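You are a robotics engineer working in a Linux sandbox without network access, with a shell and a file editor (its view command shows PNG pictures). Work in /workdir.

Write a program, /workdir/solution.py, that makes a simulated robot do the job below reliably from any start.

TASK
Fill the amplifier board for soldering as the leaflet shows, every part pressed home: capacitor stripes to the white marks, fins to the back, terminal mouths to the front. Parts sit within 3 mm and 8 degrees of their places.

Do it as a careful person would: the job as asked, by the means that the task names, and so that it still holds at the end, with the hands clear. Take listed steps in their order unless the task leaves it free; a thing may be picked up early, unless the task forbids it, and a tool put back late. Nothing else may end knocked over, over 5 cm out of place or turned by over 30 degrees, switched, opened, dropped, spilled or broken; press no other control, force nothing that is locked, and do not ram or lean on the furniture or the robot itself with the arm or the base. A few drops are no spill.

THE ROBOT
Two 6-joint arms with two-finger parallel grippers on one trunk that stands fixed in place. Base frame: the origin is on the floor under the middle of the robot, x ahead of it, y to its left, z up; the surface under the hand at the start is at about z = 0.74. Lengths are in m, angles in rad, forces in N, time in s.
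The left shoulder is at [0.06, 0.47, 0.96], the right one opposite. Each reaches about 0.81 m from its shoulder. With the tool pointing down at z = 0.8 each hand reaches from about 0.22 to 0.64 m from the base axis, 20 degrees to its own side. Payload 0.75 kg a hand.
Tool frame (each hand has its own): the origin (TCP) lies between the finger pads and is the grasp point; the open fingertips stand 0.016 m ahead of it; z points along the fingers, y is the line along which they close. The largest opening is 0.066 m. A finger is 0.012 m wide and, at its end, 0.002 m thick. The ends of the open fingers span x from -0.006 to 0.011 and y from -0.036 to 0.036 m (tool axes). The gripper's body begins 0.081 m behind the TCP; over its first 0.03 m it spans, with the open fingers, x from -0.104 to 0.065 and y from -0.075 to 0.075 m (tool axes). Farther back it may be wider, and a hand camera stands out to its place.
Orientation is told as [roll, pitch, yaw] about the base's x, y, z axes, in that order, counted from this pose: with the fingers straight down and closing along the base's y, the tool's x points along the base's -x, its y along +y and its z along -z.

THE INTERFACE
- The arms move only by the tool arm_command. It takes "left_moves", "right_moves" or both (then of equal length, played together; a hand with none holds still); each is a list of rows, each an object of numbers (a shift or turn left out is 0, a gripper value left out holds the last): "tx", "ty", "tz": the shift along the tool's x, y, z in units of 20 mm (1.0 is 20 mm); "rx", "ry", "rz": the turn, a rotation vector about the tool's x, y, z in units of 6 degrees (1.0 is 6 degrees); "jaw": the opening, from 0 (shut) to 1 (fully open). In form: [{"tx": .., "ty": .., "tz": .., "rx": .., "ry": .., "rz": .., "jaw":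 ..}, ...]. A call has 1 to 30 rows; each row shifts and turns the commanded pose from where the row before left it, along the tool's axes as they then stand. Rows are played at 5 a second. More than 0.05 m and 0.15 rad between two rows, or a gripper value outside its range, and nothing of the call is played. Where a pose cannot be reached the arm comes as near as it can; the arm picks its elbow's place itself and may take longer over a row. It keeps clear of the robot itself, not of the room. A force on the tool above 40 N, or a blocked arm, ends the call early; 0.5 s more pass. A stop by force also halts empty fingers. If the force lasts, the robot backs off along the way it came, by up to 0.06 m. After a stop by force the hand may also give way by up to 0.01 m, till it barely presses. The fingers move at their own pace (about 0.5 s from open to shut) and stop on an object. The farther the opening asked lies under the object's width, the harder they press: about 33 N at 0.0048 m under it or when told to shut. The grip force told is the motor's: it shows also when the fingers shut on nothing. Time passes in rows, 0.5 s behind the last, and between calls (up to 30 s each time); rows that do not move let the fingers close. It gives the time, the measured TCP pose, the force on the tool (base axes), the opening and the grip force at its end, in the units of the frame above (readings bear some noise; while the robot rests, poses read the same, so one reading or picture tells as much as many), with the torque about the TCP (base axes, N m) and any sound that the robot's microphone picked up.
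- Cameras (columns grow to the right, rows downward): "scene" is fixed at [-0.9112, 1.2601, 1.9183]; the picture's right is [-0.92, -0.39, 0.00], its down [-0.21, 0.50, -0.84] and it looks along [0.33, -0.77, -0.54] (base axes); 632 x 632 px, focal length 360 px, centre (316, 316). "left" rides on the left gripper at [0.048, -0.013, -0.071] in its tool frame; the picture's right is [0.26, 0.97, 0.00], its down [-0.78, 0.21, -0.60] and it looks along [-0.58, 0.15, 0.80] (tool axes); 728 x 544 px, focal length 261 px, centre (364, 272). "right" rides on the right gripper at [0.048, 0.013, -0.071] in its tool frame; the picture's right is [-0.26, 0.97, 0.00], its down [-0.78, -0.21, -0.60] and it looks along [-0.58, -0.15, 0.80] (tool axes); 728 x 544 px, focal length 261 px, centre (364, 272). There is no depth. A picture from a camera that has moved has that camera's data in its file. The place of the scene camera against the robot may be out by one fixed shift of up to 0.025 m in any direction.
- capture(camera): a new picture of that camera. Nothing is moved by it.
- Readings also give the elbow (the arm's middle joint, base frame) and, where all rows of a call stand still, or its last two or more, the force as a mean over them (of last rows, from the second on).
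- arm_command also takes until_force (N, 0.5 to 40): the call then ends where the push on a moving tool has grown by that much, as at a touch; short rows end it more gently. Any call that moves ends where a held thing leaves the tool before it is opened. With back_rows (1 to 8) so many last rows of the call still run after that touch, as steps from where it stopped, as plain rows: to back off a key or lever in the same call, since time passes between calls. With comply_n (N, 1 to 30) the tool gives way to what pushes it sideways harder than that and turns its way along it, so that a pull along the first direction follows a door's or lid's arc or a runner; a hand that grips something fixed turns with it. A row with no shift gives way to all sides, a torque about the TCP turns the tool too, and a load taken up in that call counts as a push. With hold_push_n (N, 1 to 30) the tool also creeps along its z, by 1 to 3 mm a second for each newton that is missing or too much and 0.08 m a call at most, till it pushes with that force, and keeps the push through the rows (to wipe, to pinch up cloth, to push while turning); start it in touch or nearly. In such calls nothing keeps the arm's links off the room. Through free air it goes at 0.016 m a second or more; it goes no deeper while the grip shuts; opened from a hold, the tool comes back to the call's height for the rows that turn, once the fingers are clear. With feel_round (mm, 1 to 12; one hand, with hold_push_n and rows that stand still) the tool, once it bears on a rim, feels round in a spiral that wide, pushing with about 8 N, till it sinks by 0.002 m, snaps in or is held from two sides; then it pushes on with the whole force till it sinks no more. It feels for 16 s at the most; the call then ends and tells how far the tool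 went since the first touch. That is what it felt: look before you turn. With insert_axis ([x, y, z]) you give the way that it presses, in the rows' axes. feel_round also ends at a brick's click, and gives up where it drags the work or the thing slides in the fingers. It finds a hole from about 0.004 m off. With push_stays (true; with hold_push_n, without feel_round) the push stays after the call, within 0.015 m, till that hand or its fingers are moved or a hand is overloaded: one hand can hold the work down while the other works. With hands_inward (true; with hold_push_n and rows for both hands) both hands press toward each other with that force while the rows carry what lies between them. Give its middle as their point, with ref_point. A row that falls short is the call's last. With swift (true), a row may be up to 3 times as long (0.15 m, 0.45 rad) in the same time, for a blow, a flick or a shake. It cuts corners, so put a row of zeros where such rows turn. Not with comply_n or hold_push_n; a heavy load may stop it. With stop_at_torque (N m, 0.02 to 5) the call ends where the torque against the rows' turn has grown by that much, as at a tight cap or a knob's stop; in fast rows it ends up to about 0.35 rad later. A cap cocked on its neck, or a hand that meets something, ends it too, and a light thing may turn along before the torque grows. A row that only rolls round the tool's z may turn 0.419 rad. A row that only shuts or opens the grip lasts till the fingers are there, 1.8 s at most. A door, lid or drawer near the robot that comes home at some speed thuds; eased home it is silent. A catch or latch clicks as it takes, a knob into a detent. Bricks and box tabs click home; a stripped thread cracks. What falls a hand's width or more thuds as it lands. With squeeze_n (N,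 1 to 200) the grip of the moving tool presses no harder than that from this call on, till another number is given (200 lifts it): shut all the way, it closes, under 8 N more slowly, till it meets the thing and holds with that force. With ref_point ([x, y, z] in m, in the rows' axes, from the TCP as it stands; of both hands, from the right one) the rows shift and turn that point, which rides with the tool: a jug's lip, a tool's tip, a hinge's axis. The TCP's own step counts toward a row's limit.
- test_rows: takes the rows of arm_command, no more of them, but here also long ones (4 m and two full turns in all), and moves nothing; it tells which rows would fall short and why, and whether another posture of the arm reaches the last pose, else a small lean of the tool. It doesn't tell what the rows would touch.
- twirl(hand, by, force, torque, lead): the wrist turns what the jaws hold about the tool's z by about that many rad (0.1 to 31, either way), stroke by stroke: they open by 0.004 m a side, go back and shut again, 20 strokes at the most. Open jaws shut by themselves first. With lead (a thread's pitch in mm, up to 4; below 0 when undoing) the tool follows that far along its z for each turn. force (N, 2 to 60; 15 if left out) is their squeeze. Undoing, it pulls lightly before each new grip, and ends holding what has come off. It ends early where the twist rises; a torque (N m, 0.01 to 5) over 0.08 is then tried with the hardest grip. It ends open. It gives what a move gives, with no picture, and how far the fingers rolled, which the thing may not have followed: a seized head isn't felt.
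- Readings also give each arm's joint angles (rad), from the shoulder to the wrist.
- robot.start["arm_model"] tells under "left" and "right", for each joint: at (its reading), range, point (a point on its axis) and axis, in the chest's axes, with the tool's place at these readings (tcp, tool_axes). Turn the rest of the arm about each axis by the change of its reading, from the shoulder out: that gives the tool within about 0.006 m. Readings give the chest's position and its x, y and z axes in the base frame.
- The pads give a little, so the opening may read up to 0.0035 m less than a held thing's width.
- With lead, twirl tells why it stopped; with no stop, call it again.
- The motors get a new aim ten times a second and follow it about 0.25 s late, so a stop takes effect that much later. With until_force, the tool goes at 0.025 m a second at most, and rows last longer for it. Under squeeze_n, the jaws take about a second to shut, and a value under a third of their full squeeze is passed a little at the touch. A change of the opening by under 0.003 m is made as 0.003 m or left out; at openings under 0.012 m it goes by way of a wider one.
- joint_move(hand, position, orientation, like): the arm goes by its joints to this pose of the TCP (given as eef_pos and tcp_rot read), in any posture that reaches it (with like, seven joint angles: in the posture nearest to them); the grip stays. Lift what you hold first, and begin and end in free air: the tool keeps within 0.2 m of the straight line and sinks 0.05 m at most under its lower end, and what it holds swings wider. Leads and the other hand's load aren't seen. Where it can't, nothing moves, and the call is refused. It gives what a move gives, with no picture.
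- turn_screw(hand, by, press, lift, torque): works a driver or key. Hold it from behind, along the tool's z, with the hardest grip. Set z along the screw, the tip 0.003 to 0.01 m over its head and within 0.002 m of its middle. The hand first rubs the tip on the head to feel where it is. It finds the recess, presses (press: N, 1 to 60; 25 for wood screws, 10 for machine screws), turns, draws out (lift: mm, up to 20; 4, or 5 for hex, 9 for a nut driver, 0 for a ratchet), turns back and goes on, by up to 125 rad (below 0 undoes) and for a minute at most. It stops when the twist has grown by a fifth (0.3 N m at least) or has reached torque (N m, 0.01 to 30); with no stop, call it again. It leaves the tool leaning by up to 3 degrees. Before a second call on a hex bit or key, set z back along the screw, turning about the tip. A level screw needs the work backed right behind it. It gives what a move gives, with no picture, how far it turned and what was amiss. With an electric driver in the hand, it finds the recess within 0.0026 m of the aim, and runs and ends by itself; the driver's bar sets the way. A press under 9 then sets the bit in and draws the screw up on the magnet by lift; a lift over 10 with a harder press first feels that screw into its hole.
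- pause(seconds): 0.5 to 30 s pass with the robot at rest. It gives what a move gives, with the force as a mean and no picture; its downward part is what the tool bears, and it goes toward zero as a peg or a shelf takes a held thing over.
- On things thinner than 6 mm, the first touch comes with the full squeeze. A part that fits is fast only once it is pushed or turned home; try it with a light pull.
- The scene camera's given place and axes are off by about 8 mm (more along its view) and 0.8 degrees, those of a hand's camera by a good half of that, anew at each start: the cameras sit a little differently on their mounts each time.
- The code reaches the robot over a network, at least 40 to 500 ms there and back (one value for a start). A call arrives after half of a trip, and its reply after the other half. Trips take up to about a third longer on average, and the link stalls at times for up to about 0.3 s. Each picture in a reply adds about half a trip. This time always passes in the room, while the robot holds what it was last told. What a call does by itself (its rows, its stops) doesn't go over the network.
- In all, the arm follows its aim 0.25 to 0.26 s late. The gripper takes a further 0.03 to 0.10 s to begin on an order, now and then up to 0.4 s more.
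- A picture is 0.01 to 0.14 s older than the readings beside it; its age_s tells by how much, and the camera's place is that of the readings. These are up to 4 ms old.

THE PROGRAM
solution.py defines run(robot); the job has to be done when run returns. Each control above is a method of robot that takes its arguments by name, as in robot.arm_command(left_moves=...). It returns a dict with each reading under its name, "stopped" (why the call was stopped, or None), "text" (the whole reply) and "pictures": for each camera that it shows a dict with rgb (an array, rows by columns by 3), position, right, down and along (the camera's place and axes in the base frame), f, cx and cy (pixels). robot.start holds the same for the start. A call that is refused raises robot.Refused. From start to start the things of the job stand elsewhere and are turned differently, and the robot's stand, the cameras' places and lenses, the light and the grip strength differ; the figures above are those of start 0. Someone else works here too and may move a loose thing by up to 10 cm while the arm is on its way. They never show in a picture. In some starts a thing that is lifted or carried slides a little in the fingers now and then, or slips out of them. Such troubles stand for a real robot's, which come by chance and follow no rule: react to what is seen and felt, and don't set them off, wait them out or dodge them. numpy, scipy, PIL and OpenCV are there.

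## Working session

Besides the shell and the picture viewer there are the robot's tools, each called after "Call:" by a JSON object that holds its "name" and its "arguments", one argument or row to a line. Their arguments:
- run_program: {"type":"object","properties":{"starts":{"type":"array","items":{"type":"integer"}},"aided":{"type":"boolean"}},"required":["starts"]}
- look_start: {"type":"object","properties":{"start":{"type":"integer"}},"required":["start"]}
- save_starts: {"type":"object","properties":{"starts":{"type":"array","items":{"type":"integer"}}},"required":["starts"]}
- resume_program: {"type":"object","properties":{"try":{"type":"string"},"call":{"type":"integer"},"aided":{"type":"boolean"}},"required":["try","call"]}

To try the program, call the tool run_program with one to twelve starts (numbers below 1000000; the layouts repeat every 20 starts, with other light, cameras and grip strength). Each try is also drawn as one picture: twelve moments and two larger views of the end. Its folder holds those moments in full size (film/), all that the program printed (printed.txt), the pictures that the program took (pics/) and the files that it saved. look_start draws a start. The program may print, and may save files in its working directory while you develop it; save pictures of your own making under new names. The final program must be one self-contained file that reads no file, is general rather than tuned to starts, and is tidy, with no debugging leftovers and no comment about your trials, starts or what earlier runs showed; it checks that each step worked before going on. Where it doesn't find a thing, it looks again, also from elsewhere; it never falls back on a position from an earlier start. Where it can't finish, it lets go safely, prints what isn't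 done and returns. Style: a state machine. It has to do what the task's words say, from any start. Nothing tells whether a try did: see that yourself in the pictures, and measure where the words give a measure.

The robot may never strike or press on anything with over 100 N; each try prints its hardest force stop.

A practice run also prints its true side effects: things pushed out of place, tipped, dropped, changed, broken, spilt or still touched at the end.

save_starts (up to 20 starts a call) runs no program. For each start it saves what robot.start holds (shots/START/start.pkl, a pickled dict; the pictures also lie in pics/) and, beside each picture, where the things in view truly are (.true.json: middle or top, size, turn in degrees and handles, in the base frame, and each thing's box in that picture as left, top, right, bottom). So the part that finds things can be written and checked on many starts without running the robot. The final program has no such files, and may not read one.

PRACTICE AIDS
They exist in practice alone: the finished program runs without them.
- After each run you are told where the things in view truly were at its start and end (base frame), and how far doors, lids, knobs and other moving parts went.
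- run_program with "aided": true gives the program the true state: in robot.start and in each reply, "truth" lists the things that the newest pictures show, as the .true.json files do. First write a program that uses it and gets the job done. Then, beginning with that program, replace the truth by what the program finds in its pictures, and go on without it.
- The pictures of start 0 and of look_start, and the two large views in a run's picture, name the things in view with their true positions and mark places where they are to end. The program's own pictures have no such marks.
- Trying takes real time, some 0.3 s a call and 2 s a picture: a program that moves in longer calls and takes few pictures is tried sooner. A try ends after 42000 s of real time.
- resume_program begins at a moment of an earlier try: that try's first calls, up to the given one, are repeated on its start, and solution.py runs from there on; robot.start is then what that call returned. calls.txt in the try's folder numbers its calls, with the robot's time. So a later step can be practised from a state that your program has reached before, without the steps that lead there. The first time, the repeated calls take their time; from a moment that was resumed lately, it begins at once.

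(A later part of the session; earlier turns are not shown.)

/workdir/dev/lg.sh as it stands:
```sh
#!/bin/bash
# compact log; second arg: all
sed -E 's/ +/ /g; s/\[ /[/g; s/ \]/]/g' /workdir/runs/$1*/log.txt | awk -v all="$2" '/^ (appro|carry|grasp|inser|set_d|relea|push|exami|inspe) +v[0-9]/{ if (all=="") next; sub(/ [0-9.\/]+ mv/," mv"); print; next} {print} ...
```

Call:
{"name": "run_program", "arguments": {
  "starts": [2,3,6,8,9,10],
  "aided": true
}}

```text
start 2: the program ran to its end; ended at 2075 s after 1673 calls; force stops 0; side effects: none; picture: runs/022_start2/film.png
truly, at the start (base frame, m): big capacitor middle [0.64, 0.21, 0.782], turned -90.0 degrees; big capacitor middle [0.64, 0.35, 0.782], turned 90.0 degrees; medium capacitor middle [0.565, 0.21, 0.777], turned -90.0 degrees; medium capacitor middle [0.64, -0.35, 0.777], turned -90.0 degrees; slim capacitor middle [0.49, 0.28, 0.773], turned 90.0 degrees; cement resistor middle [0.49, 0.21, 0.774], turned -90.0 degrees; cement resistor middle [0.565, 0.28, 0.774], turned -90.0 degrees; copper coil middle [0.565, 0.35, 0.772], turned -90.0 degrees; copper coil middle [0.565, -0.21, 0.772], turned -90.0 degrees; finned transistor middle [0.645, 0.28, 0.777], turned -90.0 degrees; finned transistor middle [0.645, -0.21, 0.777], turned -90.0 degrees; speaker relay middle [0.64, -0.28, 0.774], turned 90.0 degrees; bridge rectifier middle [0.49, 0.35, 0.772], turned -90.0 degrees; terminal block middle [0.49, -0.21, 0.771], turned -90.0 degrees; terminal block middle [0.565, -0.28, 0.771], turned 90.0 degrees; cartridge fuse middle [0.459, -0.045, 0.764], turned -90.0 degrees
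truly, at the end (base frame, m): big capacitor middle [0.616, 0.113, 0.81], turned -91.0 degrees; big capacitor middle [0.564, 0.205, 0.782], turned -90.0 degrees; medium capacitor middle [0.615, 0.023, 0.805], turned -91.0 degrees; medium capacitor middle [0.529, 0.019, 0.805], turned -91.0 degrees; slim capacitor middle [0.572, 0.063, 0.8], turned -91.0 degrees; slim capacitor middle [0.529, -0.014, 0.801], turned -91.0 degrees; cement resistor middle [0.572, 0.029, 0.802], turned -91.0 degrees; cement resistor middle [0.571, -0.034, 0.802], turned 89.0 degrees; cement resistor middle [0.448, -0.127, 0.757], turned -90.0 degrees; copper coil middle [0.528, -0.046, 0.799], turned -91.0 degrees; copper coil middle [0.571, -0.108, 0.8], turned -91.0 degrees; finned transistor middle [0.618, -0.02, 0.805], turned -91.0 degrees; finned transistor middle [0.617, -0.064, 0.805], turned -91.0 degrees; speaker relay middle [0.614, -0.112, 0.801], turned -91.0 degrees; bridge rectifier middle [0.573, 0.111, 0.799], turned -91.0 degrees; terminal block middle [0.528, -0.081, 0.798], turned -91.0 degrees
grasp: the fuse is held so that the hand has no room at its seat
grasp: the terminal block is held so that the hand has no room at its seat
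carry: the rectifier is held so that the hand has no room at its seat
grasp: the resistor is held so that the hand has no room at its seat
grasp: the resistor is held so that the hand has no room at its seat
grasp: the resistor is held so that the hand has no room at its seat
grasp: the resistor is held so that the hand has no room at its seat
grasp: the resistor is held so that the hand has no room at its seat
grasp: the resistor is held so that the hand has no room at its seat
grasp: the resistor is held so that the hand has no room at its seat
grasp: the resistor is held so that the hand has no room at its seat
grasp: the resistor is held so that the hand has no room at its seat
grasp: the resistor is held so that the hand has no room at its seat
grasp: the resistor is held so that the hand has no room at its seat
grasp: the resistor is held so that the hand has no room at its seat
carry: the resistor is held so that the hand has no room at its seat
insert: the resistor is held so that the hand has no room at its seat
insert: the resistor is held so that the hand has no room at its seat
carry: the resistor is held so that the hand has no room at its seat
insert: the resistor is held so that the hand has no room at its seat
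insert: the resistor is held so that the hand has no room at its seat
carry: the resistor is held so that the hand has no room at its seat
insert: the resistor is held so that the hand has no room at its seat
insert: the resistor is held so that the hand has no room at its seat
grasp: the medium capacitor is held so that the hand has no room at its seat
grasp: the medium capacitor is held so that the hand has no room at its seat
grasp: the big capacitor is held so that the hand has no room at its seat
grasp: the big capacitor is held so that the hand has no room at its seat
grasp: the big capacitor is held so that the hand has no room at its seat
grasp: the big capacitor is held so that the hand has no room at its seat
grasp: the big capacitor is held so that the hand has no room at its seat
insert: the big capacitor is held so that the hand has no room at its seat
grasp: the big capacitor is held so that the hand has no room at its seat
grasp: the big capacitor is held so that the hand has no room at its seat
Not pressed home: resistor, resistor, big capacitor.
calls 1673 time 4057

start 3: the program ran to its end; ended at 2661 s after 1633 calls; force stops 0; side effects: none; picture: runs/022_start3/film.png
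truly, at the start (base frame, m): big capacitor middle [0.64, 0.21, 0.782], turned -90.0 degrees; big capacitor middle [0.64, 0.35, 0.782], turned 90.0 degrees; medium capacitor middle [0.565, 0.21, 0.777], turned -90.0 degrees; medium capacitor middle [0.64, -0.35, 0.777], turned -90.0 degrees; slim capacitor middle [0.49, 0.28, 0.773], turned 90.0 degrees; cement resistor middle [0.49, 0.21, 0.774], turned -90.0 degrees; cement resistor middle [0.565, 0.28, 0.774], turned -90.0 degrees; cement resistor middle [0.49, -0.28, 0.774], turned -90.0 degrees; copper coil middle [0.565, 0.35, 0.772], turned -90.0 degrees; copper coil middle [0.565, -0.21, 0.772], turned -90.0 degrees; finned transistor middle [0.645, 0.28, 0.777], turned -90.0 degrees; finned transistor middle [0.645, -0.21, 0.777], turned -90.0 degrees; speaker relay middle [0.64, -0.28, 0.774], turned 90.0 degrees; bridge rectifier middle [0.49, 0.35, 0.772], turned -90.0 degrees; terminal block middle [0.49, -0.21, 0.771], turned -90.0 degrees; terminal block middle [0.565, -0.28, 0.771], turned 90.0 degrees
truly, at the end (base frame, m): big capacitor middle [0.612, 0.065, 0.81], turned -92.0 degrees; big capacitor middle [0.613, 0.112, 0.81], turned -92.0 degrees; medium capacitor middle [0.61, 0.022, 0.805], turned -92.0 degrees; medium capacitor middle [0.524, 0.019, 0.805], turned -92.0 degrees; slim capacitor middle [0.569, 0.063, 0.801], turned -92.0 degrees; slim capacitor middle [0.523, -0.013, 0.801], turned -92.0 degrees; cement resistor middle [0.568, 0.028, 0.802], turned -92.0 degrees; cement resistor middle [0.461, -0.133, 0.757], turned -93.0 degrees; cement resistor middle [0.567, -0.003, 0.802], turned -92.0 degrees; copper coil middle [0.523, -0.045, 0.8], turned -92.0 degrees; copper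 coil middle [0.436, -0.127, 0.761], turned -105.0 degrees; finned transistor middle [0.613, -0.021, 0.805], turned -92.0 degrees; finned transistor middle [0.611, -0.065, 0.805], turned -92.0 degrees; bridge rectifier middle [0.57, 0.111, 0.799], turned -92.0 degrees; terminal block middle [0.521, -0.116, 0.798], turned -92.0 degrees; terminal block middle [0.522, -0.08, 0.799], turned -92.0 degrees
insert: the fuse is held so that the hand has no room at its seat
grasp: the fuse is held so that the hand has no room at its seat
grasp: the fuse is held so that the hand has no room at its seat
carry: the terminal block is held so that the hand has no room at its seat
grasp: the rectifier is held so that the hand has no room at its seat
grasp: the rectifier is held so that the hand has no room at its seat
insert: the arm was stopped
insert: the resistor doesn't go in
insert: the resistor is held so that the hand has no room at its seat
grasp: the medium capacitor is held so that the hand has no room at its seat
grasp: the medium capacitor is held so that the hand has no room at its seat
grasp: the medium capacitor is held so that the hand has no room at its seat
grasp: the fingers don't get down to the big capacitor
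Not pressed home: fuse, coil, resistor, resistor.
calls 1633 time 4704

start 6: the program ran to its end; ended at 1510 s after 922 calls; force stops 0; side effects: none; picture: runs/022_start6/film.png
truly, at the start (base frame, m): big capacitor middle [0.64, 0.21, 0.782], turned -90.0 degrees; big capacitor middle [0.64, 0.35, 0.782], turned 90.0 degrees; medium capacitor middle [0.565, 0.21, 0.777], turned -90.0 degrees; medium capacitor middle [0.64, -0.35, 0.777], turned -90.0 degrees; slim capacitor middle [0.49, 0.28, 0.773], turned 90.0 degrees; cement resistor middle [0.49, 0.21, 0.774], turned -90.0 degrees; cement resistor middle [0.565, 0.28, 0.774], turned -90.0 degrees; cement resistor middle [0.49, -0.28, 0.774], turned -90.0 degrees; copper coil middle [0.565, 0.35, 0.772], turned -90.0 degrees; copper coil middle [0.565, -0.21, 0.772], turned -90.0 degrees; finned transistor middle [0.645, 0.28, 0.777], turned -90.0 degrees; finned transistor middle [0.645, -0.21, 0.777], turned -90.0 degrees; speaker relay middle [0.64, -0.28, 0.774], turned 90.0 degrees; bridge rectifier middle [0.49, 0.35, 0.772], turned -90.0 degrees; terminal block middle [0.49, -0.21, 0.771], turned -90.0 degrees; terminal block middle [0.565, -0.28, 0.771], turned 90.0 degrees
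truly, at the end (base frame, m): big capacitor middle [0.613, 0.113, 0.81], turned -90.0 degrees; big capacitor middle [0.614, 0.066, 0.81], turned -90.0 degrees; medium capacitor middle [0.614, 0.023, 0.805], turned -90.0 degrees; medium capacitor middle [0.528, 0.019, 0.805], turned -90.0 degrees; slim capacitor middle [0.571, 0.063, 0.801], turned -90.0 degrees; slim capacitor middle [0.528, -0.015, 0.801], turned -90.0 degrees; cement resistor middle [0.571, 0.029, 0.801], turned -90.0 degrees; cement resistor middle [0.571, -0.002, 0.802], turned -90.0 degrees; cement resistor middle [0.571, -0.034, 0.802], turned -90.0 degrees; cement resistor middle [0.571, -0.065, 0.802], turned -90.0 degrees; copper coil middle [0.528, -0.046, 0.799], turned -90.0 degrees; copper coil middle [0.57, -0.108, 0.799], turned -90.0 degrees; finned transistor middle [0.617, -0.02, 0.805], turned -90.0 degrees; finned transistor middle [0.617, -0.064, 0.804], turned -90.0 degrees; bridge rectifier middle [0.571, 0.111, 0.799], turned -90.0 degrees; terminal block middle [0.528, -0.081, 0.798], turned -90.0 degrees
insert: the resistor is held so that the hand has no room at its seat
insert: the big capacitor is held so that the hand has no room at its seat
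All parts are pressed home.
calls 922 time 2984

start 8: the program ran to its end; ended at 172 s after 128 calls; force stops 0; side effects: none; picture: runs/022_start8/film.png
truly, at the start (base frame, m): big capacitor middle [0.64, 0.21, 0.782], turned -90.0 degrees; big capacitor middle [0.64, 0.35, 0.782], turned 90.0 degrees; medium capacitor middle [0.565, 0.21, 0.777], turned -90.0 degrees; medium capacitor middle [0.64, -0.35, 0.777], turned -90.0 degrees; slim capacitor middle [0.49, 0.28, 0.773], turned 90.0 degrees; cement resistor middle [0.49, 0.21, 0.774], turned -90.0 degrees; cement resistor middle [0.565, 0.28, 0.774], turned -90.0 degrees; copper coil middle [0.565, 0.35, 0.772], turned -90.0 degrees; copper coil middle [0.565, -0.21, 0.772], turned -90.0 degrees; finned transistor middle [0.645, 0.28, 0.777], turned -90.0 degrees; finned transistor middle [0.645, -0.21, 0.777], turned -90.0 degrees; speaker relay middle [0.64, -0.28, 0.774], turned 90.0 degrees; bridge rectifier middle [0.49, 0.35, 0.772], turned -90.0 degrees; terminal block middle [0.49, -0.21, 0.771], turned -90.0 degrees; terminal block middle [0.565, -0.28, 0.771], turned 90.0 degrees; cartridge fuse middle [0.459, 0.045, 0.764], turned -90.0 degrees
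truly, at the end (base frame, m): big capacitor middle [0.64, 0.21, 0.782], turned -90.0 degrees; big capacitor middle [0.64, 0.35, 0.782], turned 90.0 degrees; medium capacitor middle [0.64, -0.35, 0.777], turned -90.0 degrees; slim capacitor middle [0.49, -0.35, 0.773], turned -90.0 degrees; cement resistor middle [0.565, -0.35, 0.774], turned -90.0 degrees; copper coil middle [0.565, 0.35, 0.772], turned -90.0 degrees; copper coil middle [0.565, -0.21, 0.772], turned -90.0 degrees; finned transistor middle [0.645, 0.28, 0.777], turned -90.0 degrees; finned transistor middle [0.645, -0.21, 0.777], turned -90.0 degrees; speaker relay middle [0.64, -0.28, 0.774], turned 90.0 degrees; terminal block middle [0.49, -0.21, 0.771], turned -90.0 degrees; terminal block middle [0.565, -0.28, 0.771], turned 90.0 degrees; cartridge fuse middle [0.449, 0.134, 0.757], turned 0.0 degrees; cartridge fuse middle [0.459, -0.045, 0.764], turned -90.0 degrees
insert: the fuse is held so that the hand has no room at its seat
recover: the arm was stopped
recover: the arm was stopped
recover: the arm was stopped
recover: the arm was stopped
recover: the arm was stopped
recover: the arm was stopped
recover: the arm was stopped
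recover: the arm was stopped
recover: the arm was stopped
recover: the arm was stopped
recover: the arm was stopped
recover: the arm was stopped
recover: the arm was stopped
recover: the arm was stopped
recover: the arm was stopped
recover: the arm was stopped
recover: the arm was stopped
recover: the arm was stopped
recover: the arm was stopped
recover: the arm was stopped
recover: the arm was stopped
recover: the arm was stopped
recover: the arm was stopped
recover: the arm was stopped
Not pressed home: fuse, fuse, terminal block, terminal block, relay, rectifier, coil, coil, resistor, resistor, resistor, resistor, slim capacitor, slim capacitor, medium capacitor, medium capacitor, transistor, transistor, big capacitor, big capacitor.
calls 128 time 307

start 9: the program ran to its end; ended at 2298 s after 1493 calls; force stops 0; side effects: none; picture: runs/022_start9/film.png
truly, at the start (base frame, m): big capacitor middle [0.64, 0.21, 0.782], turned -90.0 degrees; big capacitor middle [0.64, 0.35, 0.782], turned 90.0 degrees; medium capacitor middle [0.565, 0.21, 0.777], turned -90.0 degrees; medium capacitor middle [0.64, -0.35, 0.777], turned -90.0 degrees; slim capacitor middle [0.49, 0.28, 0.773], turned 90.0 degrees; cement resistor middle [0.49, 0.21, 0.774], turned -90.0 degrees; cement resistor middle [0.565, 0.28, 0.774], turned -90.0 degrees; copper coil middle [0.565, 0.35, 0.772], turned -90.0 degrees; copper coil middle [0.565, -0.21, 0.772], turned -90.0 degrees; finned transistor middle [0.645, 0.28, 0.777], turned -90.0 degrees; finned transistor middle [0.645, -0.21, 0.777], turned -90.0 degrees; speaker relay middle [0.64, -0.28, 0.774], turned 90.0 degrees; bridge rectifier middle [0.49, 0.35, 0.772], turned -90.0 degrees;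 terminal block middle [0.49, -0.21, 0.771], turned -90.0 degrees; cartridge fuse middle [0.459, 0.045, 0.764], turned -90.0 degrees; cartridge fuse middle [0.459, -0.045, 0.764], turned -90.0 degrees
truly, at the end (base frame, m): big capacitor middle [0.614, 0.115, 0.81], turned -90.0 degrees; big capacitor middle [0.614, 0.068, 0.81], turned -90.0 degrees; medium capacitor middle [0.529, 0.019, 0.805], turned -90.0 degrees; medium capacitor middle [0.64, -0.35, 0.777], turned -90.0 degrees; slim capacitor middle [0.571, 0.064, 0.801], turned -90.0 degrees; slim capacitor middle [0.529, -0.014, 0.801], turned -90.0 degrees; cement resistor middle [0.572, -0.001, 0.802], turned -90.0 degrees; cement resistor middle [0.572, -0.033, 0.802], turned -90.0 degrees; cement resistor middle [0.572, -0.063, 0.802], turned -90.0 degrees; copper coil middle [0.529, -0.045, 0.8], turned -90.0 degrees; copper coil middle [0.572, -0.107, 0.799], turned -90.0 degrees; finned transistor middle [0.647, 0.268, 0.777], turned -5.0 degrees; finned transistor middle [0.618, -0.018, 0.805], turned -90.0 degrees; speaker relay middle [0.615, -0.11, 0.801], turned -90.0 degrees; bridge rectifier middle [0.571, 0.112, 0.799], turned -90.0 degrees; terminal block middle [0.529, -0.081, 0.798], turned -90.0 degrees
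insert: the fuse is held so that the hand has no room at its seat
grasp: the fingers don't get down to the fuse
carry: the terminal block is held so that the hand has no room at its seat
insert: the rectifier is held so that the hand has no room at its seat
insert: the resistor isn't seen between the fingers
carry: the resistor isn't seen between the fingers
carry: the resistor isn't seen between the fingers
carry: the resistor isn't seen between the fingers
carry: the resistor isn't seen between the fingers
carry: the resistor isn't seen between the fingers
carry: the resistor isn't seen between the fingers
carry: the resistor isn't seen between the fingers
carry: the resistor isn't seen between the fingers
carry: the resistor isn't seen between the fingers
carry: the resistor isn't seen between the fingers
insert: the medium capacitor is held so that the hand has no room at its seat
insert: the medium capacitor is held so that the hand has no room at its seat
insert: the medium capacitor is held so that the hand has no room at its seat
insert: the medium capacitor is held so that the hand has no room at its seat
grasp: the medium capacitor is held so that the hand has no room at its seat
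carry: the medium capacitor is held so that the hand has no room at its seat
carry: the medium capacitor is held so that the hand has no room at its seat
insert: the medium capacitor is held so that the hand has no room at its seat
grasp: the arm was stopped
approach: the transistor isn't where it was
carry: the big capacitor is held so that the hand has no room at its seat
grasp: the big capacitor is held so that the hand has no room at its seat
Not pressed home: fuse, resistor, medium capacitor, transistor.
calls 1493 time 4222

start 10: the program ran to its end; ended at 1744 s after 1444 calls; force stops 0; side effects: none; picture: runs/022_start10/film.png
truly, at the start (base frame, m): big capacitor middle [0.64, 0.21, 0.782], turned -90.0 degrees; big capacitor middle [0.64, 0.35, 0.782], turned 90.0 degrees; medium capacitor middle [0.565, 0.21, 0.777], turned -90.0 degrees; medium capacitor middle [0.64, -0.35, 0.777], turned -90.0 degrees; slim capacitor middle [0.49, 0.28, 0.773], turned 90.0 degrees; cement resistor middle [0.49, 0.21, 0.774], turned -90.0 degrees; cement resistor middle [0.565, 0.28, 0.774], turned -90.0 degrees; copper coil middle [0.565, 0.35, 0.772], turned -90.0 degrees; copper coil middle [0.565, -0.21, 0.772], turned -90.0 degrees; finned transistor middle [0.645, 0.28, 0.777], turned -90.0 degrees; finned transistor middle [0.645, -0.21, 0.777], turned -90.0 degrees; speaker relay middle [0.64, -0.28, 0.774], turned 90.0 degrees; terminal block middle [0.49, -0.21, 0.771], turned -90.0 degrees; terminal block middle [0.565, -0.28, 0.771], turned 90.0 degrees; cartridge fuse middle [0.459, 0.045, 0.764], turned -90.0 degrees; cartridge fuse middle [0.459, -0.045, 0.764], turned -90.0 degrees
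truly, at the end (base frame, m): big capacitor middle [0.617, 0.113, 0.81], turned -90.0 degrees; big capacitor middle [0.616, 0.066, 0.81], turned -90.0 degrees; medium capacitor middle [0.616, 0.024, 0.805], turned -90.0 degrees; medium capacitor middle [0.53, 0.018, 0.805], turned -90.0 degrees; slim capacitor middle [0.573, 0.063, 0.801], turned -90.0 degrees; slim capacitor middle [0.53, -0.015, 0.801], turned -90.0 degrees; cement resistor middle [0.573, 0.029, 0.802], turned -90.0 degrees; cement resistor middle [0.573, -0.002, 0.802], turned -90.0 degrees; cement resistor middle [0.573, -0.034, 0.802], turned -90.0 degrees; copper coil middle [0.53, -0.046, 0.8], turned -90.0 degrees; copper coil middle [0.573, -0.108, 0.8], turned -90.0 degrees; finned transistor middle [0.619, -0.02, 0.805], turned -90.0 degrees; finned transistor middle [0.455, -0.131, 0.76], turned -90.0 degrees; speaker relay middle [0.616, -0.112, 0.802], turned -90.0 degrees; bridge rectifier middle [0.573, 0.111, 0.799], turned -90.0 degrees; terminal block middle [0.53, -0.081, 0.798], turned -90.0 degrees
grasp: the fuse is held so that the hand has no room at its seat
grasp: the terminal block is held so that the hand has no room at its seat
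insert: the terminal block is held so that the hand has no room at its seat
insert: the resistor is held so that the hand has no room at its seat
insert: the resistor is held so that the hand has no room at its seat
insert: the resistor is held so that the hand has no room at its seat
insert: the medium capacitor is held so that the hand has no room at its seat
grasp: the medium capacitor is held so that the hand has no room at its seat
grasp: the medium capacitor is held so that the hand has no room at its seat
grasp: the medium capacitor is held so that the hand has no room at its seat
grasp: the medium capacitor is held so that the hand has no room at its seat
grasp: the transistor is held so that the hand has no room at its seat
insert: the transistor is held so that the hand has no room at its seat
carry: the transistor is held so that the hand has no room at its seat
set_down: the transistor doesn't go into its slot
set_down: the transistor doesn't go into its slot
set_down: the transistor doesn't go into its slot
set_down: the transistor doesn't go into its slot
set_down: the transistor doesn't go into its slot
set_down: the transistor doesn't go into its slot
set_down: the transistor doesn't go into its slot
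set_down: the transistor doesn't go into its slot
Not pressed home: transistor.
calls 1444 time 3607
```

```bash
cd /workdir/dev; ./lg.sh 022_start8 all | head -16; echo; ./lg.sh 022_start9 all | grep -n -B14 -A8 -m1 "isn't seen between"; echo; ./lg.sh 022_start9 all | grep -B8 -A10 "TROUBLE GRASP the arm was"
```

```text
 v0 0.90/0.89/0.74 mv 3.4 [-2. 2.6 -0.7]
stock 20 59 129 big 75,350f big 75,210 medi0,210 tran76,-210 tran76,280 slim-75,-350 medi75,-350 rela75,-280f resi-75,210 slim-75,280f rect-75,350 resi0,280 term0,-280f coil0,-210 resi0,-350 resi-75,-
fuse [-43. 113.] [-105.6 45.4] left hd -90 ln 6 h 5 -> board call 59 t 129
 appro v26 mv 0.3 fit 0.68 [-0. -0.2 -0.2] [0.1 -0. 0.2] gap 17.5 ([0.459, 0.045], -90.0, 11, 0.758)
 grasp v27 mv 0.3 fit 0.55 [0.1 -0.1 -0.] [-0. 0.3 -0.4] gap 8.7 ([0.46, 0.046], -90.0, 11, 0.799)
 carry v28 mv 0.3 fit 0.67 [0. 0.1 -0.1] [-0. 0. -0.1] gap 8.7 ([0.533, 0.116], -90.0, 11, 0.84)
 inser v29 mv 0.8 fit 0.66 [0.1 -0. -0.2] [0. 0.2 -0.] gap 8.7 ([0.532, 0.112], -90.0, 12, 0.811)
 land [0.1 -0.7 4.2] [-0.2 -0.2 0.1] calls 12
 inse 5:0.7,0.1,4.0(8) 10:0.4,-0.1,2.8(16) 14:0.1,-0.3,-1.1(16) 18:-1.0,-0.5,-5.8(17)
 inser v30 mv 1.0 fit 0.52 [-1.2 -0.1 -1.1] [-0.1 -6.5 0.4] gap 8.7 ([0.53, 0.113], -90.0, 14, 0.795)
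 inser v31 mv 4.3 fit 0.56 [-0.4 -0.2 0.] [-0.3 -4.9 -0.3] gap 8.7 ([0.531, 0.111], -90.0, 13, 0.805)
 TROUBLE INSERT the fuse is held so that the hand has no room at its seat call 99
 TROUBLE RECOVER the arm was stopped call 100
 TROUBLE RECOVER the arm was stopped call 101
 TROUBLE RECOVER the arm was stopped call 102
 TROUBLE RECOVER the arm was stopped call 103

119- grasp v146 mv 0.6 fit 0.70 [-0.1 -0.2 0.4] [0.8 -0.8 0.5] gap 15.7 ([0.563, 0.281], -90.0, 1, 0.81)
120- carry v147 mv 1.3 fit 0.67 [-0.1 0. 0.1] [0.1 0. 0.5] gap 15.7 ([0.574, 0.001], -88.0, 3, 0.828)
121- inser v148 mv 0.2 fit 0.69 [0.3 0.1 -0.2] [-0.4 0.5 -0.5] gap 15.7 ([0.577, 0.004], -88.0, 3, 0.797)
122- land [0.9 0.5 6.4] [-0.2 -0.1 -0.2] calls 16
123- inse 5:0.8,0.5,4.2(10) 10:0.8,0.1,2.3(12) 14:-0.3,-0.1,-1.9(17)S
124- relea v149 mv 0.3 fit 0.66 [0.1 0.2 0.4] [-0.5 -1.4 -0.8] gap 24.6 ([0.573, -0.002], -90.0, 0, 0.785)
125-resistor [0. 28.] [-74.8 210.1] left hd -36 ln 24 h 13 -> board call 631 t 1773
126- appro v150 mv 1.1 fit 0.58 [0.1 -0.1 0.2] [0. -0.8 0.3] gap 24.6 ([0.49, 0.21], -90.0, 0, 0.758)
127- grasp v151 mv 1.6 fit 0.78 [-0.5 0. 0.4] [-0.1 -0.9 0.1] gap 15.7 ([0.491, 0.209], -90.0, 1, 0.809)
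128- carry v152 mv 0.7 fit 0.61 [-0. -0.3 -0.1] [1. 0.2 0.5] gap 15.7 ([0.574, 0.035], -89.0, 2, 0.825)
129- inser v153 mv 1.9 fit 0.69 [0.1 0.2 0.2] [-0.7 0.5 -0.4] gap 15.7 ([0.575, 0.032], -88.0, 2, 0.802)
130- land [-0.5 -1.3 5.5] [-0.4 -0.2 -0.1] calls 14
131- inse 5:0.9,-1.5,3.8(8) 10:1.1,-1.7,3.3(16) 14:0.6,-1.9,3.1(20) 18:0.3,-2.1,2.8(22) 22:0.0,-2.1,2.1(31)
132- inser v154 mv 0.9 fit 0.22/0.26 [0. 0. 0.] [0. 0. 0.] gap 8.8 ([0.567, 0.031], -36.0, 1, 0.792)
133: TROUBLE INSERT the resistor isn't seen between the fingers call 673
134- RECOVER -> CARRY 675 home 8
135- carry v155 mv 0.5 fit 0.17/0.18 [0. 0. 0.] [0. 0. 0.] gap 8.8 ([0.484, 0.21], -35.0, 0, 0.809)
136- TROUBLE CARRY the resistor isn't seen between the fingers call 677
137- RECOVER -> CARRY 679 home 8
138- carry v156 mv 0.2 fit 0.18/0.21 [0. 0. 0.] [0. 0. 0.] gap 8.8 ([0.482, 0.208], -35.0, 0, 0.807)
139- TROUBLE CARRY the resistor isn't seen between the fingers call 681
140- RECOVER -> CARRY 683 home 8
141- carry v157 mv 0.2 fit 0.19/0.20 [0. 0. 0.] [0. 0. 0.] gap 8.8 ([0.483, 0.207], -35.0, 1, 0.807)

 carry v243 mv 0.4 fit 0.71 [0.1 -0.1 0.1] [0.3 0.3 0.2] gap 16.4 ([0.528, 0.017], -89.0, 1, 0.828)
 inser v244 mv 0.3 fit 0.68 [-0. -0. -0.1] [0.1 -0.1 0.2] gap 16.4 ([0.529, 0.02], -89.0, 1, 0.801)
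 land [0.3 0.4 5.9] [0.2 0. 0.5] calls 1
 inse 5:0.6,0.0,4.0(8) 10:1.1,-0.5,1.1(14) 14:0.8,-0.4,-1.1(19)S
 relea v245 mv 0.4 fit 0.60/0.52 [-0. -0. 0.6] [1.7 0.5 -1.] gap 25.5 ([0.529, 0.019], -90.0, 2, 0.785)
transistor [41. -20.] [75.8 280.] left hd -0 ln 3 h 9 -> [-156.2 40.] call 1164 t 3337
 appro v246 mv 0.2 fit 0.47/0.20 [0.2 -0.2 0.2] [0.3 1.1 -0.] gap 31.5 ([0.646, 0.28], -90.0, 0, 0.758)
 ! 1173 ['stopped in row 1 (left hand): the held thing left the tool; the commanded pose is now the measured one']
 TROUBLE GRASP the arm was stopped call 1173
 RECOVER -> CHOOSE 1176 home 13
transistor [41. -20.] [76. 279.8] left hd -0 ln 6 h 13 -> [-156.2 40.] call 1176 t 3386
 appro v247 mv 0.4 fit 0.20/0.23/0.29/0.40/0.31/0.32 [0. 0. 0.] [0. 0. 0.] gap 31.5 ([0.647, 0.268], -5.0, 90, 0.765)
 appro v248 mv 0.6 fit 0.14/0.11/0.26/0.23/0.32/0.37 [0. 0. 0.] [0. 0. 0.] gap 65.9 ([0.647, 0.268], -5.0, 90, 0.765)
 appro v249 mv 0.2 fit 0.18/0.17/0.28/0.29/0.34/0.28 [0. 0. 0.] [0. 0. 0.] gap 65.9 ([0.647, 0.268], -5.0, 90, 0.765)
 appro v250 mv 0.3 fit 0.15/0.12/0.20/0.32/0.18/0.25 [0. 0. 0.] [0. 0. 0.] gap 65.9 ([0.647, 0.268], -5.0, 90, 0.765)
 TROUBLE APPROACH the transistor isn't where it was call 1184
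 RECOVER -> CHOOSE 1187 home 13
transistor [41. -20.] [75.9 -209.8] right hd 41 ln 42 h 17 -> board call 1187 t 3407
 appro v251 mv 0.4 fit 0.56/0.21 [-0.4 -0.2 0.5] [0. 0.6 -1.8] gap 33.7 ([0.646, -0.21], -90.0, 0, 0.758)
```

```bash
cd /workdir/dev && for s in 2 3 6 9 10; do echo == $s; ./lg.sh 022_start$s all | grep -B1 "no room" | grep -v '^--' | grep -v TROUBLE | sed -E 's/ mv [0-9.]+//; s/ gap.*//' | head -12; done
```

```text
== 2
 grasp v32 fit 0.61 [-0.3 0.1 -0.4] [0. -0.8 0.]
 grasp v42 fit 0.62 [0.6 0.4 0.3] [-1.7 1. -0.6]
 carry v69 fit 0.75 [0.1 -0.1 0.] [0.3 0.1 -0.2]
 grasp v89 fit 0.69 [-1.6 0.3 0.3] [-0. -0.6 0.5]
 grasp v94 fit 0.72 [-0.8 0.2 0.7] [0.2 -0.8 -0.]
 grasp v99 fit 0.73 [0.4 0.3 0.4] [-0. -0.2 0.5]
 grasp v104 fit 0.68 [-0.7 0.4 0.6] [-0.3 -2.5 0.1]
 grasp v110 fit 0.70 [-1.2 0.5 0.4] [-0.8 -0.6 0.6]
 grasp v115 fit 0.69 [-0.7 0.3 1.] [-0. -1.4 0.3]
 grasp v120 fit 0.66 [-1.3 0.3 0.4] [-0. -0.7 0.1]
 grasp v125 fit 0.70 [-1.5 0.2 0.2] [0.4 -0.5 0.]
 grasp v130 fit 0.67 [0. 0.1 0.5] [0.7 -0.3 -0.4]
== 3
 inser v31 fit 0.65 [-0.1 -0.1 -0.1] [-0.3 -0.5 -0.3]
 grasp v33 fit 0.67 [0.3 -0.2 0.2] [-0.2 1.3 0.7]
 grasp v38 fit 0.71 [0.6 -0.1 -0.5] [-0.2 2.4 0.5]
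 carry v110 fit 0.58 [-0. 0.3 0.1] [-0.9 0.1 -0.2]
 grasp v136 fit 0.92 [-0.7 -0.1 0.2] [0.9 -0.3 -0.3]
 grasp v141 fit 0.79 [0.3 -1. -0.2] [1.3 -0.2 0.1]
 inser v242 fit 0.77 [-0.2 0. 0.8] [-0.7 1.8 -0.4]
 grasp v366 fit 0.80 [-0.4 -0.7 -1.2] [2.8 -1. 1.6]
 grasp v371 fit 0.81 [-1.1 -0.2 -0.3] [-0.2 -2.2 0.1]
 grasp v376 fit 0.75 [-0.3 -0.1 -0.4] [-0.3 -2.1 0.4]
== 6
 inser v92 fit 0.61 [0. 0. -0.2] [0.3 -0.1 0.1]
 inser v151 fit 0.74 [-0.1 -0. 0.2] [-0. -0.8 0.7]
== 9
 inser v31 fit 0.49/0.57 [-1.4 -0.1 1.2] [-0.4 -5.2 0.1]
 carry v96 fit 0.45/0.54 [-0.5 0.1 2.] [-0.1 0.3 -0.2]
 inser v123 fit 0.68 [-0.1 -0.4 0.4] [1.5 1.4 -0.3]
 inser v192 fit 0.69 [0. -0.1 -0.3] [0.1 -0.6 -0.1]
 inser v199 fit 0.67 [-0.3 0.3 1.2] [-0.6 -0.5 -0.8]
 inser v206 fit 0.65 [-0. -0. -0.3] [-0.2 -1.4 -0.3]
 inser v213 fit 0.63 [0.1 -0. -0.3] [-0.1 -0.7 0.2]
 grasp v218 fit 0.78 [-0.7 -0. -0.2] [-0.9 -2.7 0.7]
 carry v224 fit 0.74 [-0.4 0.1 -0.3] [-0.7 -2.6 -0.4]
 carry v230 fit 0.74 [-0.1 0.2 0.3] [-2.6 -1.3 -2.8]
 inser v237 fit 0.58 [-0. -0.1 -0.4] [-0.2 -1.7 -0.2]
 carry v324 fit 0.66 [0.1 -0.2 -0.2] [0.3 -0.1 0.2]
== 10
 grasp v32 fit 0.61 [-0.5 0.1 0.3] [-0.1 -0.8 0.3]
 grasp v47 fit 0.47/0.48 [-0.6 0.1 1.2] [-1. 2.1 -0.6]
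 inser v54 fit 0.47/0.51 [0.4 0.8 -0.5] [-2.6 0.4 -1.9]
 inser v110 fit 0.53 [-0. 0.4 -0.1] [-1.6 -0.2 -0.6]
 inser v117 fit 0.55 [-0.3 0.3 0.1] [-1.1 -0.3 0.2]
 inser v124 fit 0.68 [-0.4 0.2 0.4] [-1.5 -0.5 -0.3]
 inser v146 fit 0.59 [-0. -0.1 -0.] [0.3 -0. 0.3]
 grasp v151 fit 0.63 [-0.3 0.1 -0.4] [0.5 -1.9 1.3]
 grasp v156 fit 0.67 [0.2 0.2 -0.4] [-0.4 -1.3 0.7]
 grasp v161 fit 0.64 [-0.1 0. -0.7] [-0. -1.7 0.4]
 grasp v166 fit 0.68 [-1. -0.1 -0.5] [0.2 -1.5 0.5]
 grasp v191 fit 0.49/0.55 [4.2 0.1 -4.2] [0.7 13.3 0.9]
```

```bash
cd /workdir/dev && ./lg.sh 022_start10 all | grep -A32 -m1 "^transistor \[41. -20.\] \[-15" | cut -c1-170; echo; ./lg.sh 022_start3 all | grep -B8 -A6 "TROUBLE INSERT the arm was"| cut -c1-200; ./lg.sh 022_start3 all | grep -B16 -A3 "doesn't go in"| cut -c1-170
```

```text
transistor [41. -20.] [-158.1 41.7] right hd 41 ln 39 h 13 -> board call 948 t 2352
 appro v185 mv 0.7 fit 0.52/0.22 [-0.3 -0.3 -0.] [-0.2 0.4 -1.7] gap 33.7 ([0.411, 0.041], -90.0, 0, 0.745)
 grasp v186 mv 0.1 fit 0.46/0.46 [-0.6 -0. -0.9] [-1.2 1.8 -0.3] gap 24.1 ([0.41, 0.041], -90.0, 1, 0.79)
 carry v187 mv 0.8 fit 0.42/0.38 [0. 0. -0.1] [-0.4 -0.2 -0.] gap 24.1 ([0.621, -0.018], -90.0, 1, 0.832)
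 inser v188 mv 0.4 fit 0.42/0.46 [-0.8 -0.2 2.3] [-1.5 -0.6 -1.7] gap 24.1 ([0.619, -0.018], -90.0, 1, 0.802)
 land [0.7 0.8 7.3] [0.2 -0.2 0.] calls 4
 inse 5:1.2,-0.1,5.0(7) 10:1.0,-0.2,4.0(15) 14:0.9,-0.2,2.1(17) 18:0.0,-0.4,-1.4(20)S
 relea v189 mv 0.5 fit 0.47/0.27 [0.4 0.3 -0.1] [0.2 -1.9 -1.2] gap 33.3 ([0.619, -0.02], -90.0, 1, 0.785)
transistor [41. -64.] [75.6 -209.9] right hd -0 ln 39 h 13 -> board call 983 t 2432
 appro v190 mv 0.3 fit 0.67/0.24 [-0.4 -0.1 0.3] [-0.6 2.2 -0.] gap 33.3 ([0.645, -0.21], -90.0, 0, 0.758)
 grasp v191 mv 0.3 fit 0.49/0.55 [4.2 0.1 -4.2] [0.7 13.3 0.9] gap 22.9 ([0.645, -0.209], -90.0, 0, 0.803)
 TROUBLE GRASP the transistor is held so that the hand has no room at its seat call 994
 RECOVER -> CARRY 996 home 17
 carry v192 mv 0.7 fit 0.44/0.43 [-5.2 -0.5 6.5] [0.8 -6.6 0.1] gap 22.9 ([0.65, -0.227], -89.0, 14, 0.808)
 set_d v193 mv 0.4 fit 0.47/0.58 [0.5 0.4 -2.3] [-1.1 -6.6 -0.8] gap 22.9 ([0.64, -0.228], -88.0, 7, 0.776)
 land [-0.1 0.6 4.7] [-0.2 0.3 0.1] calls 2
 set_ 3:-0.6,-0.4,0.1(3)
 relea v194 mv 0.4 fit 0.69/0.28 [0.7 0.3 0.3] [-0.1 0.6 0.3] gap 31.8 ([0.646, -0.23], -90.0, 0, 0.758)
transistor [41. -64.] [75.7 -229.7] right hd -0 ln 39 h 13 -> board call 1007 t 2477
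 appro v195 mv 0.2 fit 0.69/0.37 [-0.2 0.1 0.] [-0.1 -0. -0.1] gap 31.8 ([0.646, -0.23], -90.0, 0, 0.758)
 grasp v196 mv 0.2 fit 0.51 [0.1 -0. 0.] [0.4 0. 0.4] gap 22.9 ([0.644, -0.229], -90.0, 1, 0.802)
 carry v197 mv 0.6 fit 0.57 [-0.2 -0. 0.4] [-0.1 -0.4 -0.2] gap 22.9 ([0.617, -0.061], -90.0, 1, 0.829)
 inser v198 mv 0.3 fit 0.60 [-0.4 -0.2 1.1] [0.3 -1.8 0.1] gap 22.9 ([0.619, -0.065], -90.0, 0, 0.8)
 TROUBLE INSERT the transistor is held so that the hand has no room at its seat call 1019
 RECOVER -> CARRY 1021 home 17
 carry v199 mv 0.6 fit 0.52 [0. -0.1 0.1] [1.2 -0.4 1.] gap 22.9 ([0.647, -0.208], -90.0, 1, 0.805)
 set_d v200 mv 0.5 fit 0.60 [0.5 0.3 -1.5] [-1.1 2.6 -0.7] gap 22.9 ([0.644, -0.202], -88.0, 2, 0.778)
 land [0.4 -1.2 6.] [0. -0.2 -0.] calls 2
 set_ 3:-0.7,-1.2,0.9(2)
 relea v201 mv 0.3 fit 0.70/0.35 [-0.1 -1.1 0.4] [-0.1 0.5 0.7] gap 31.8 ([0.645, -0.206], -89.0, 0, 0.758)
transistor [41. -64.] [74.9 -206.1] right hd -0 ln 39 h 13 -> board call 1032 t 2532
 appro v202 mv 0.3 fit 0.70/0.38 [0.1 0. 0.1] [-0. -0.1 -0.1] gap 31.8 ([0.645, -0.206], -89.0, 0, 0.758)
 grasp v203 mv 0.2 fit 0.50/0.54 [3.7 0.2 -2.7] [-0.3 11.8 0.2] gap 22.9 ([0.644, -0.205], -89.0, 0, 0.799)

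coil [0. -108.] [0.2 -210.] right hd 40 ln 12 h 13 -> board call 584 t 1510
 appro v150 mv 0.4 fit 0.70 [0. 0. -0.1] [0.5 -0.3 0.] gap 25.8 ([0.565, -0.21], -90.0, 0, 0.758)
 grasp v151 mv 0.2 fit 0.85 [-1.6 -0. 0.7] [-0.9 -0.1 0.1] gap 16.3 ([0.562, -0.212], -90.0, 0, 0.798)
 carry v152 mv 0.5 fit 0.80 [-0.1 0. 0.2] [-0. 0.2 -0.] gap 16.2 ([0.573, -0.11], -90.0, 1, 0.834)
 inser v153 mv 0.8 fit 0.70 [-0.1 0.1 0.1] [-0.1 0.2 0.] gap 16.2 ([0.57, -0.112], -90.0, 1, 0.798)
 land [-0.1 0.2 6.9] [0.1 -0.2 -0.2] calls 8
 inse 5:-0.3,0.1,5.9(7) 10:-0.2,-0.1,5.1(15) 14:-1.8,-0.3,1.4(18) 14:-1.9,-0.1,-2.2(18) 14:-1.5,-0.2,-7.6(16)
 inser v154 mv 0.3 fit 0.71 [1.9 0.2 -2.8] [0.7 -8.1 -0.1] gap 16.6 ([0.571, -0.109], -89.0, 11, 0.786)
 TROUBLE INSERT the arm was stopped call 614
 RECOVER -> LAY_DOWN 616 home 5
 LAY_DOWN -> CHOOSE 620 home 5
stock 18 649 1755 big 75,350f medi0,210 big 75,210 tran75,-210 medi75,-350 slim-75,-350 tran76,280 slim-75,280f resi0,280 resi-75,-280 resi0,-350 coil0,350 resi-75,210
stock 18 678 1870 big 75,350f medi0,210 big 75,210 tran75,-210 medi75,-350 slim-75,-350 tran76,280 slim-75,280f resi0,280 resi-75,-280 resi0,-350 coil0,350 resi-75,210
stock 18 707 1984 big 75,350f medi0,210 big 75,210 tran75,-210 medi75,-350 slim-75,-350 tran76,280 slim-75,280f resi0,280 resi-75,-280 resi0,-350 coil0,350 resi-75,210
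stock 18 736 2105 big 75,350f medi0,210 big 75,210 tran75,-210 medi75,-350 slim-75,-350 tran76,280 slim-75,280f resi0,280 resi-75,-280 resi0,-350 coil0,350 resi-75,210
resistor [0. -3.] [0.3 280.1] left hd -36 ln 33 h 13 -> board call 767 t 2207
 appro v216 mv 1.2 fit 0.75 [0.1 -0.1 0.1] [-0.3 -0.2 -0.6] gap 25.3 ([0.565, 0.28], -90.0, 0, 0.758)
 grasp v217 mv 0.7 fit 0.81 [-0.8 -0.1 0.6] [0.4 -0.7 0.2] gap 15.7 ([0.565, 0.281], -91.0, 0, 0.804)
 carry v218 mv 1.1 fit 0.34/0.39 [3.7 0.4 -4.1] [0.1 3.1 3.7] gap 15.0 ([0.573, 0.0], -107.0, 2, 0.832)
 inser v219 mv 0.2 fit 0.36/0.45 [-3.2 0.4 3.7] [1.7 -1.7 3.9] gap 15.0 ([0.577, -0.004], -105.0, 3, 0.805)
 land [1.2 0.1 6.9] [-0.3 -0.2 0.1] calls 12
 inse 5:0.8,0.6,5.3(10) 10:0.4,0.9,5.3(12) 14:0.3,1.4,5.0(18) 18:-0.0,1.6,5.0(24) 22:-0.3,1.7,4.6(29)
 inser v220 mv 0.2 fit 0.49/0.39 [4.1 0.1 -3.7] [0.5 9.5 1.1] gap 12.8 ([0.569, -0.003], -118.0, 9, 0.791)
 inser v221 mv 0.5 fit 0.37/0.46 [-4.2 0.7 2.3] [2.5 -0.8 1.3] gap 12.8 ([0.568, -0.009], -118.0, 16, 0.805)
 land [1. -0.1 6.4] [-0.2 -0.2 0.] calls 2
 inse 5:0.8,0.1,5.1(8) 10:0.5,0.3,5.0(16) 14:-0.0,0.7,4.8(19) 18:-0.5,0.9,4.5(26) 22:-1.6,0.7,3.2(29) 22:-2.5,0.3,1.8(30) 22:-3.1,0.4,0.9(30) 22:-3.7,0.3,0.3(27)
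 inser v222 mv 0.6 fit 0.47/0.51 [-0.6 -0.2 -5.1] [-1.1 7.7 -1.9] gap 13.0 ([0.562, -0.002], -116.0, 37, 0.789)
 inser v223 mv 0.6 fit 0.65 [0.3 -0. -0.3] [-0.2 0.4 0.2] gap 13.0 ([0.567, -0.004], -117.0, 45, 0.809)
 land [-0.4 0.4 5.9] [-0.2 0.2 -0.1] calls 3
 inse 5:-2.1,1.3,0.5(9) 5:-2.0,1.3,0.6(9) 5:-1.2,1.0,0.4(9) 10:-0.8,1.3,0.2(14) 14:-1.3,1.6,0.0(16) 18:-1.7,1.7,0.2(22) 18:-1.9,1.7,0.1(24) 22:-2.0,1.9,0.0(30)
 inser v224 mv 0.5 fit 0.42/0.50 [0. 0.3 -1.7] [1.2 8.7 0.9] gap 12.8 ([0.566, -0.001], -119.0, 45, 0.789)
 TROUBLE INSERT the resistor doesn't go in call 829
 RECOVER -> LAY_DOWN 831 home 6
 LAY_DOWN -> CHOOSE 835 home 6
resistor [0. -3.] [0.4 -350.] right hd 36 ln 30 h 13 -> board call 835 t 2486
```

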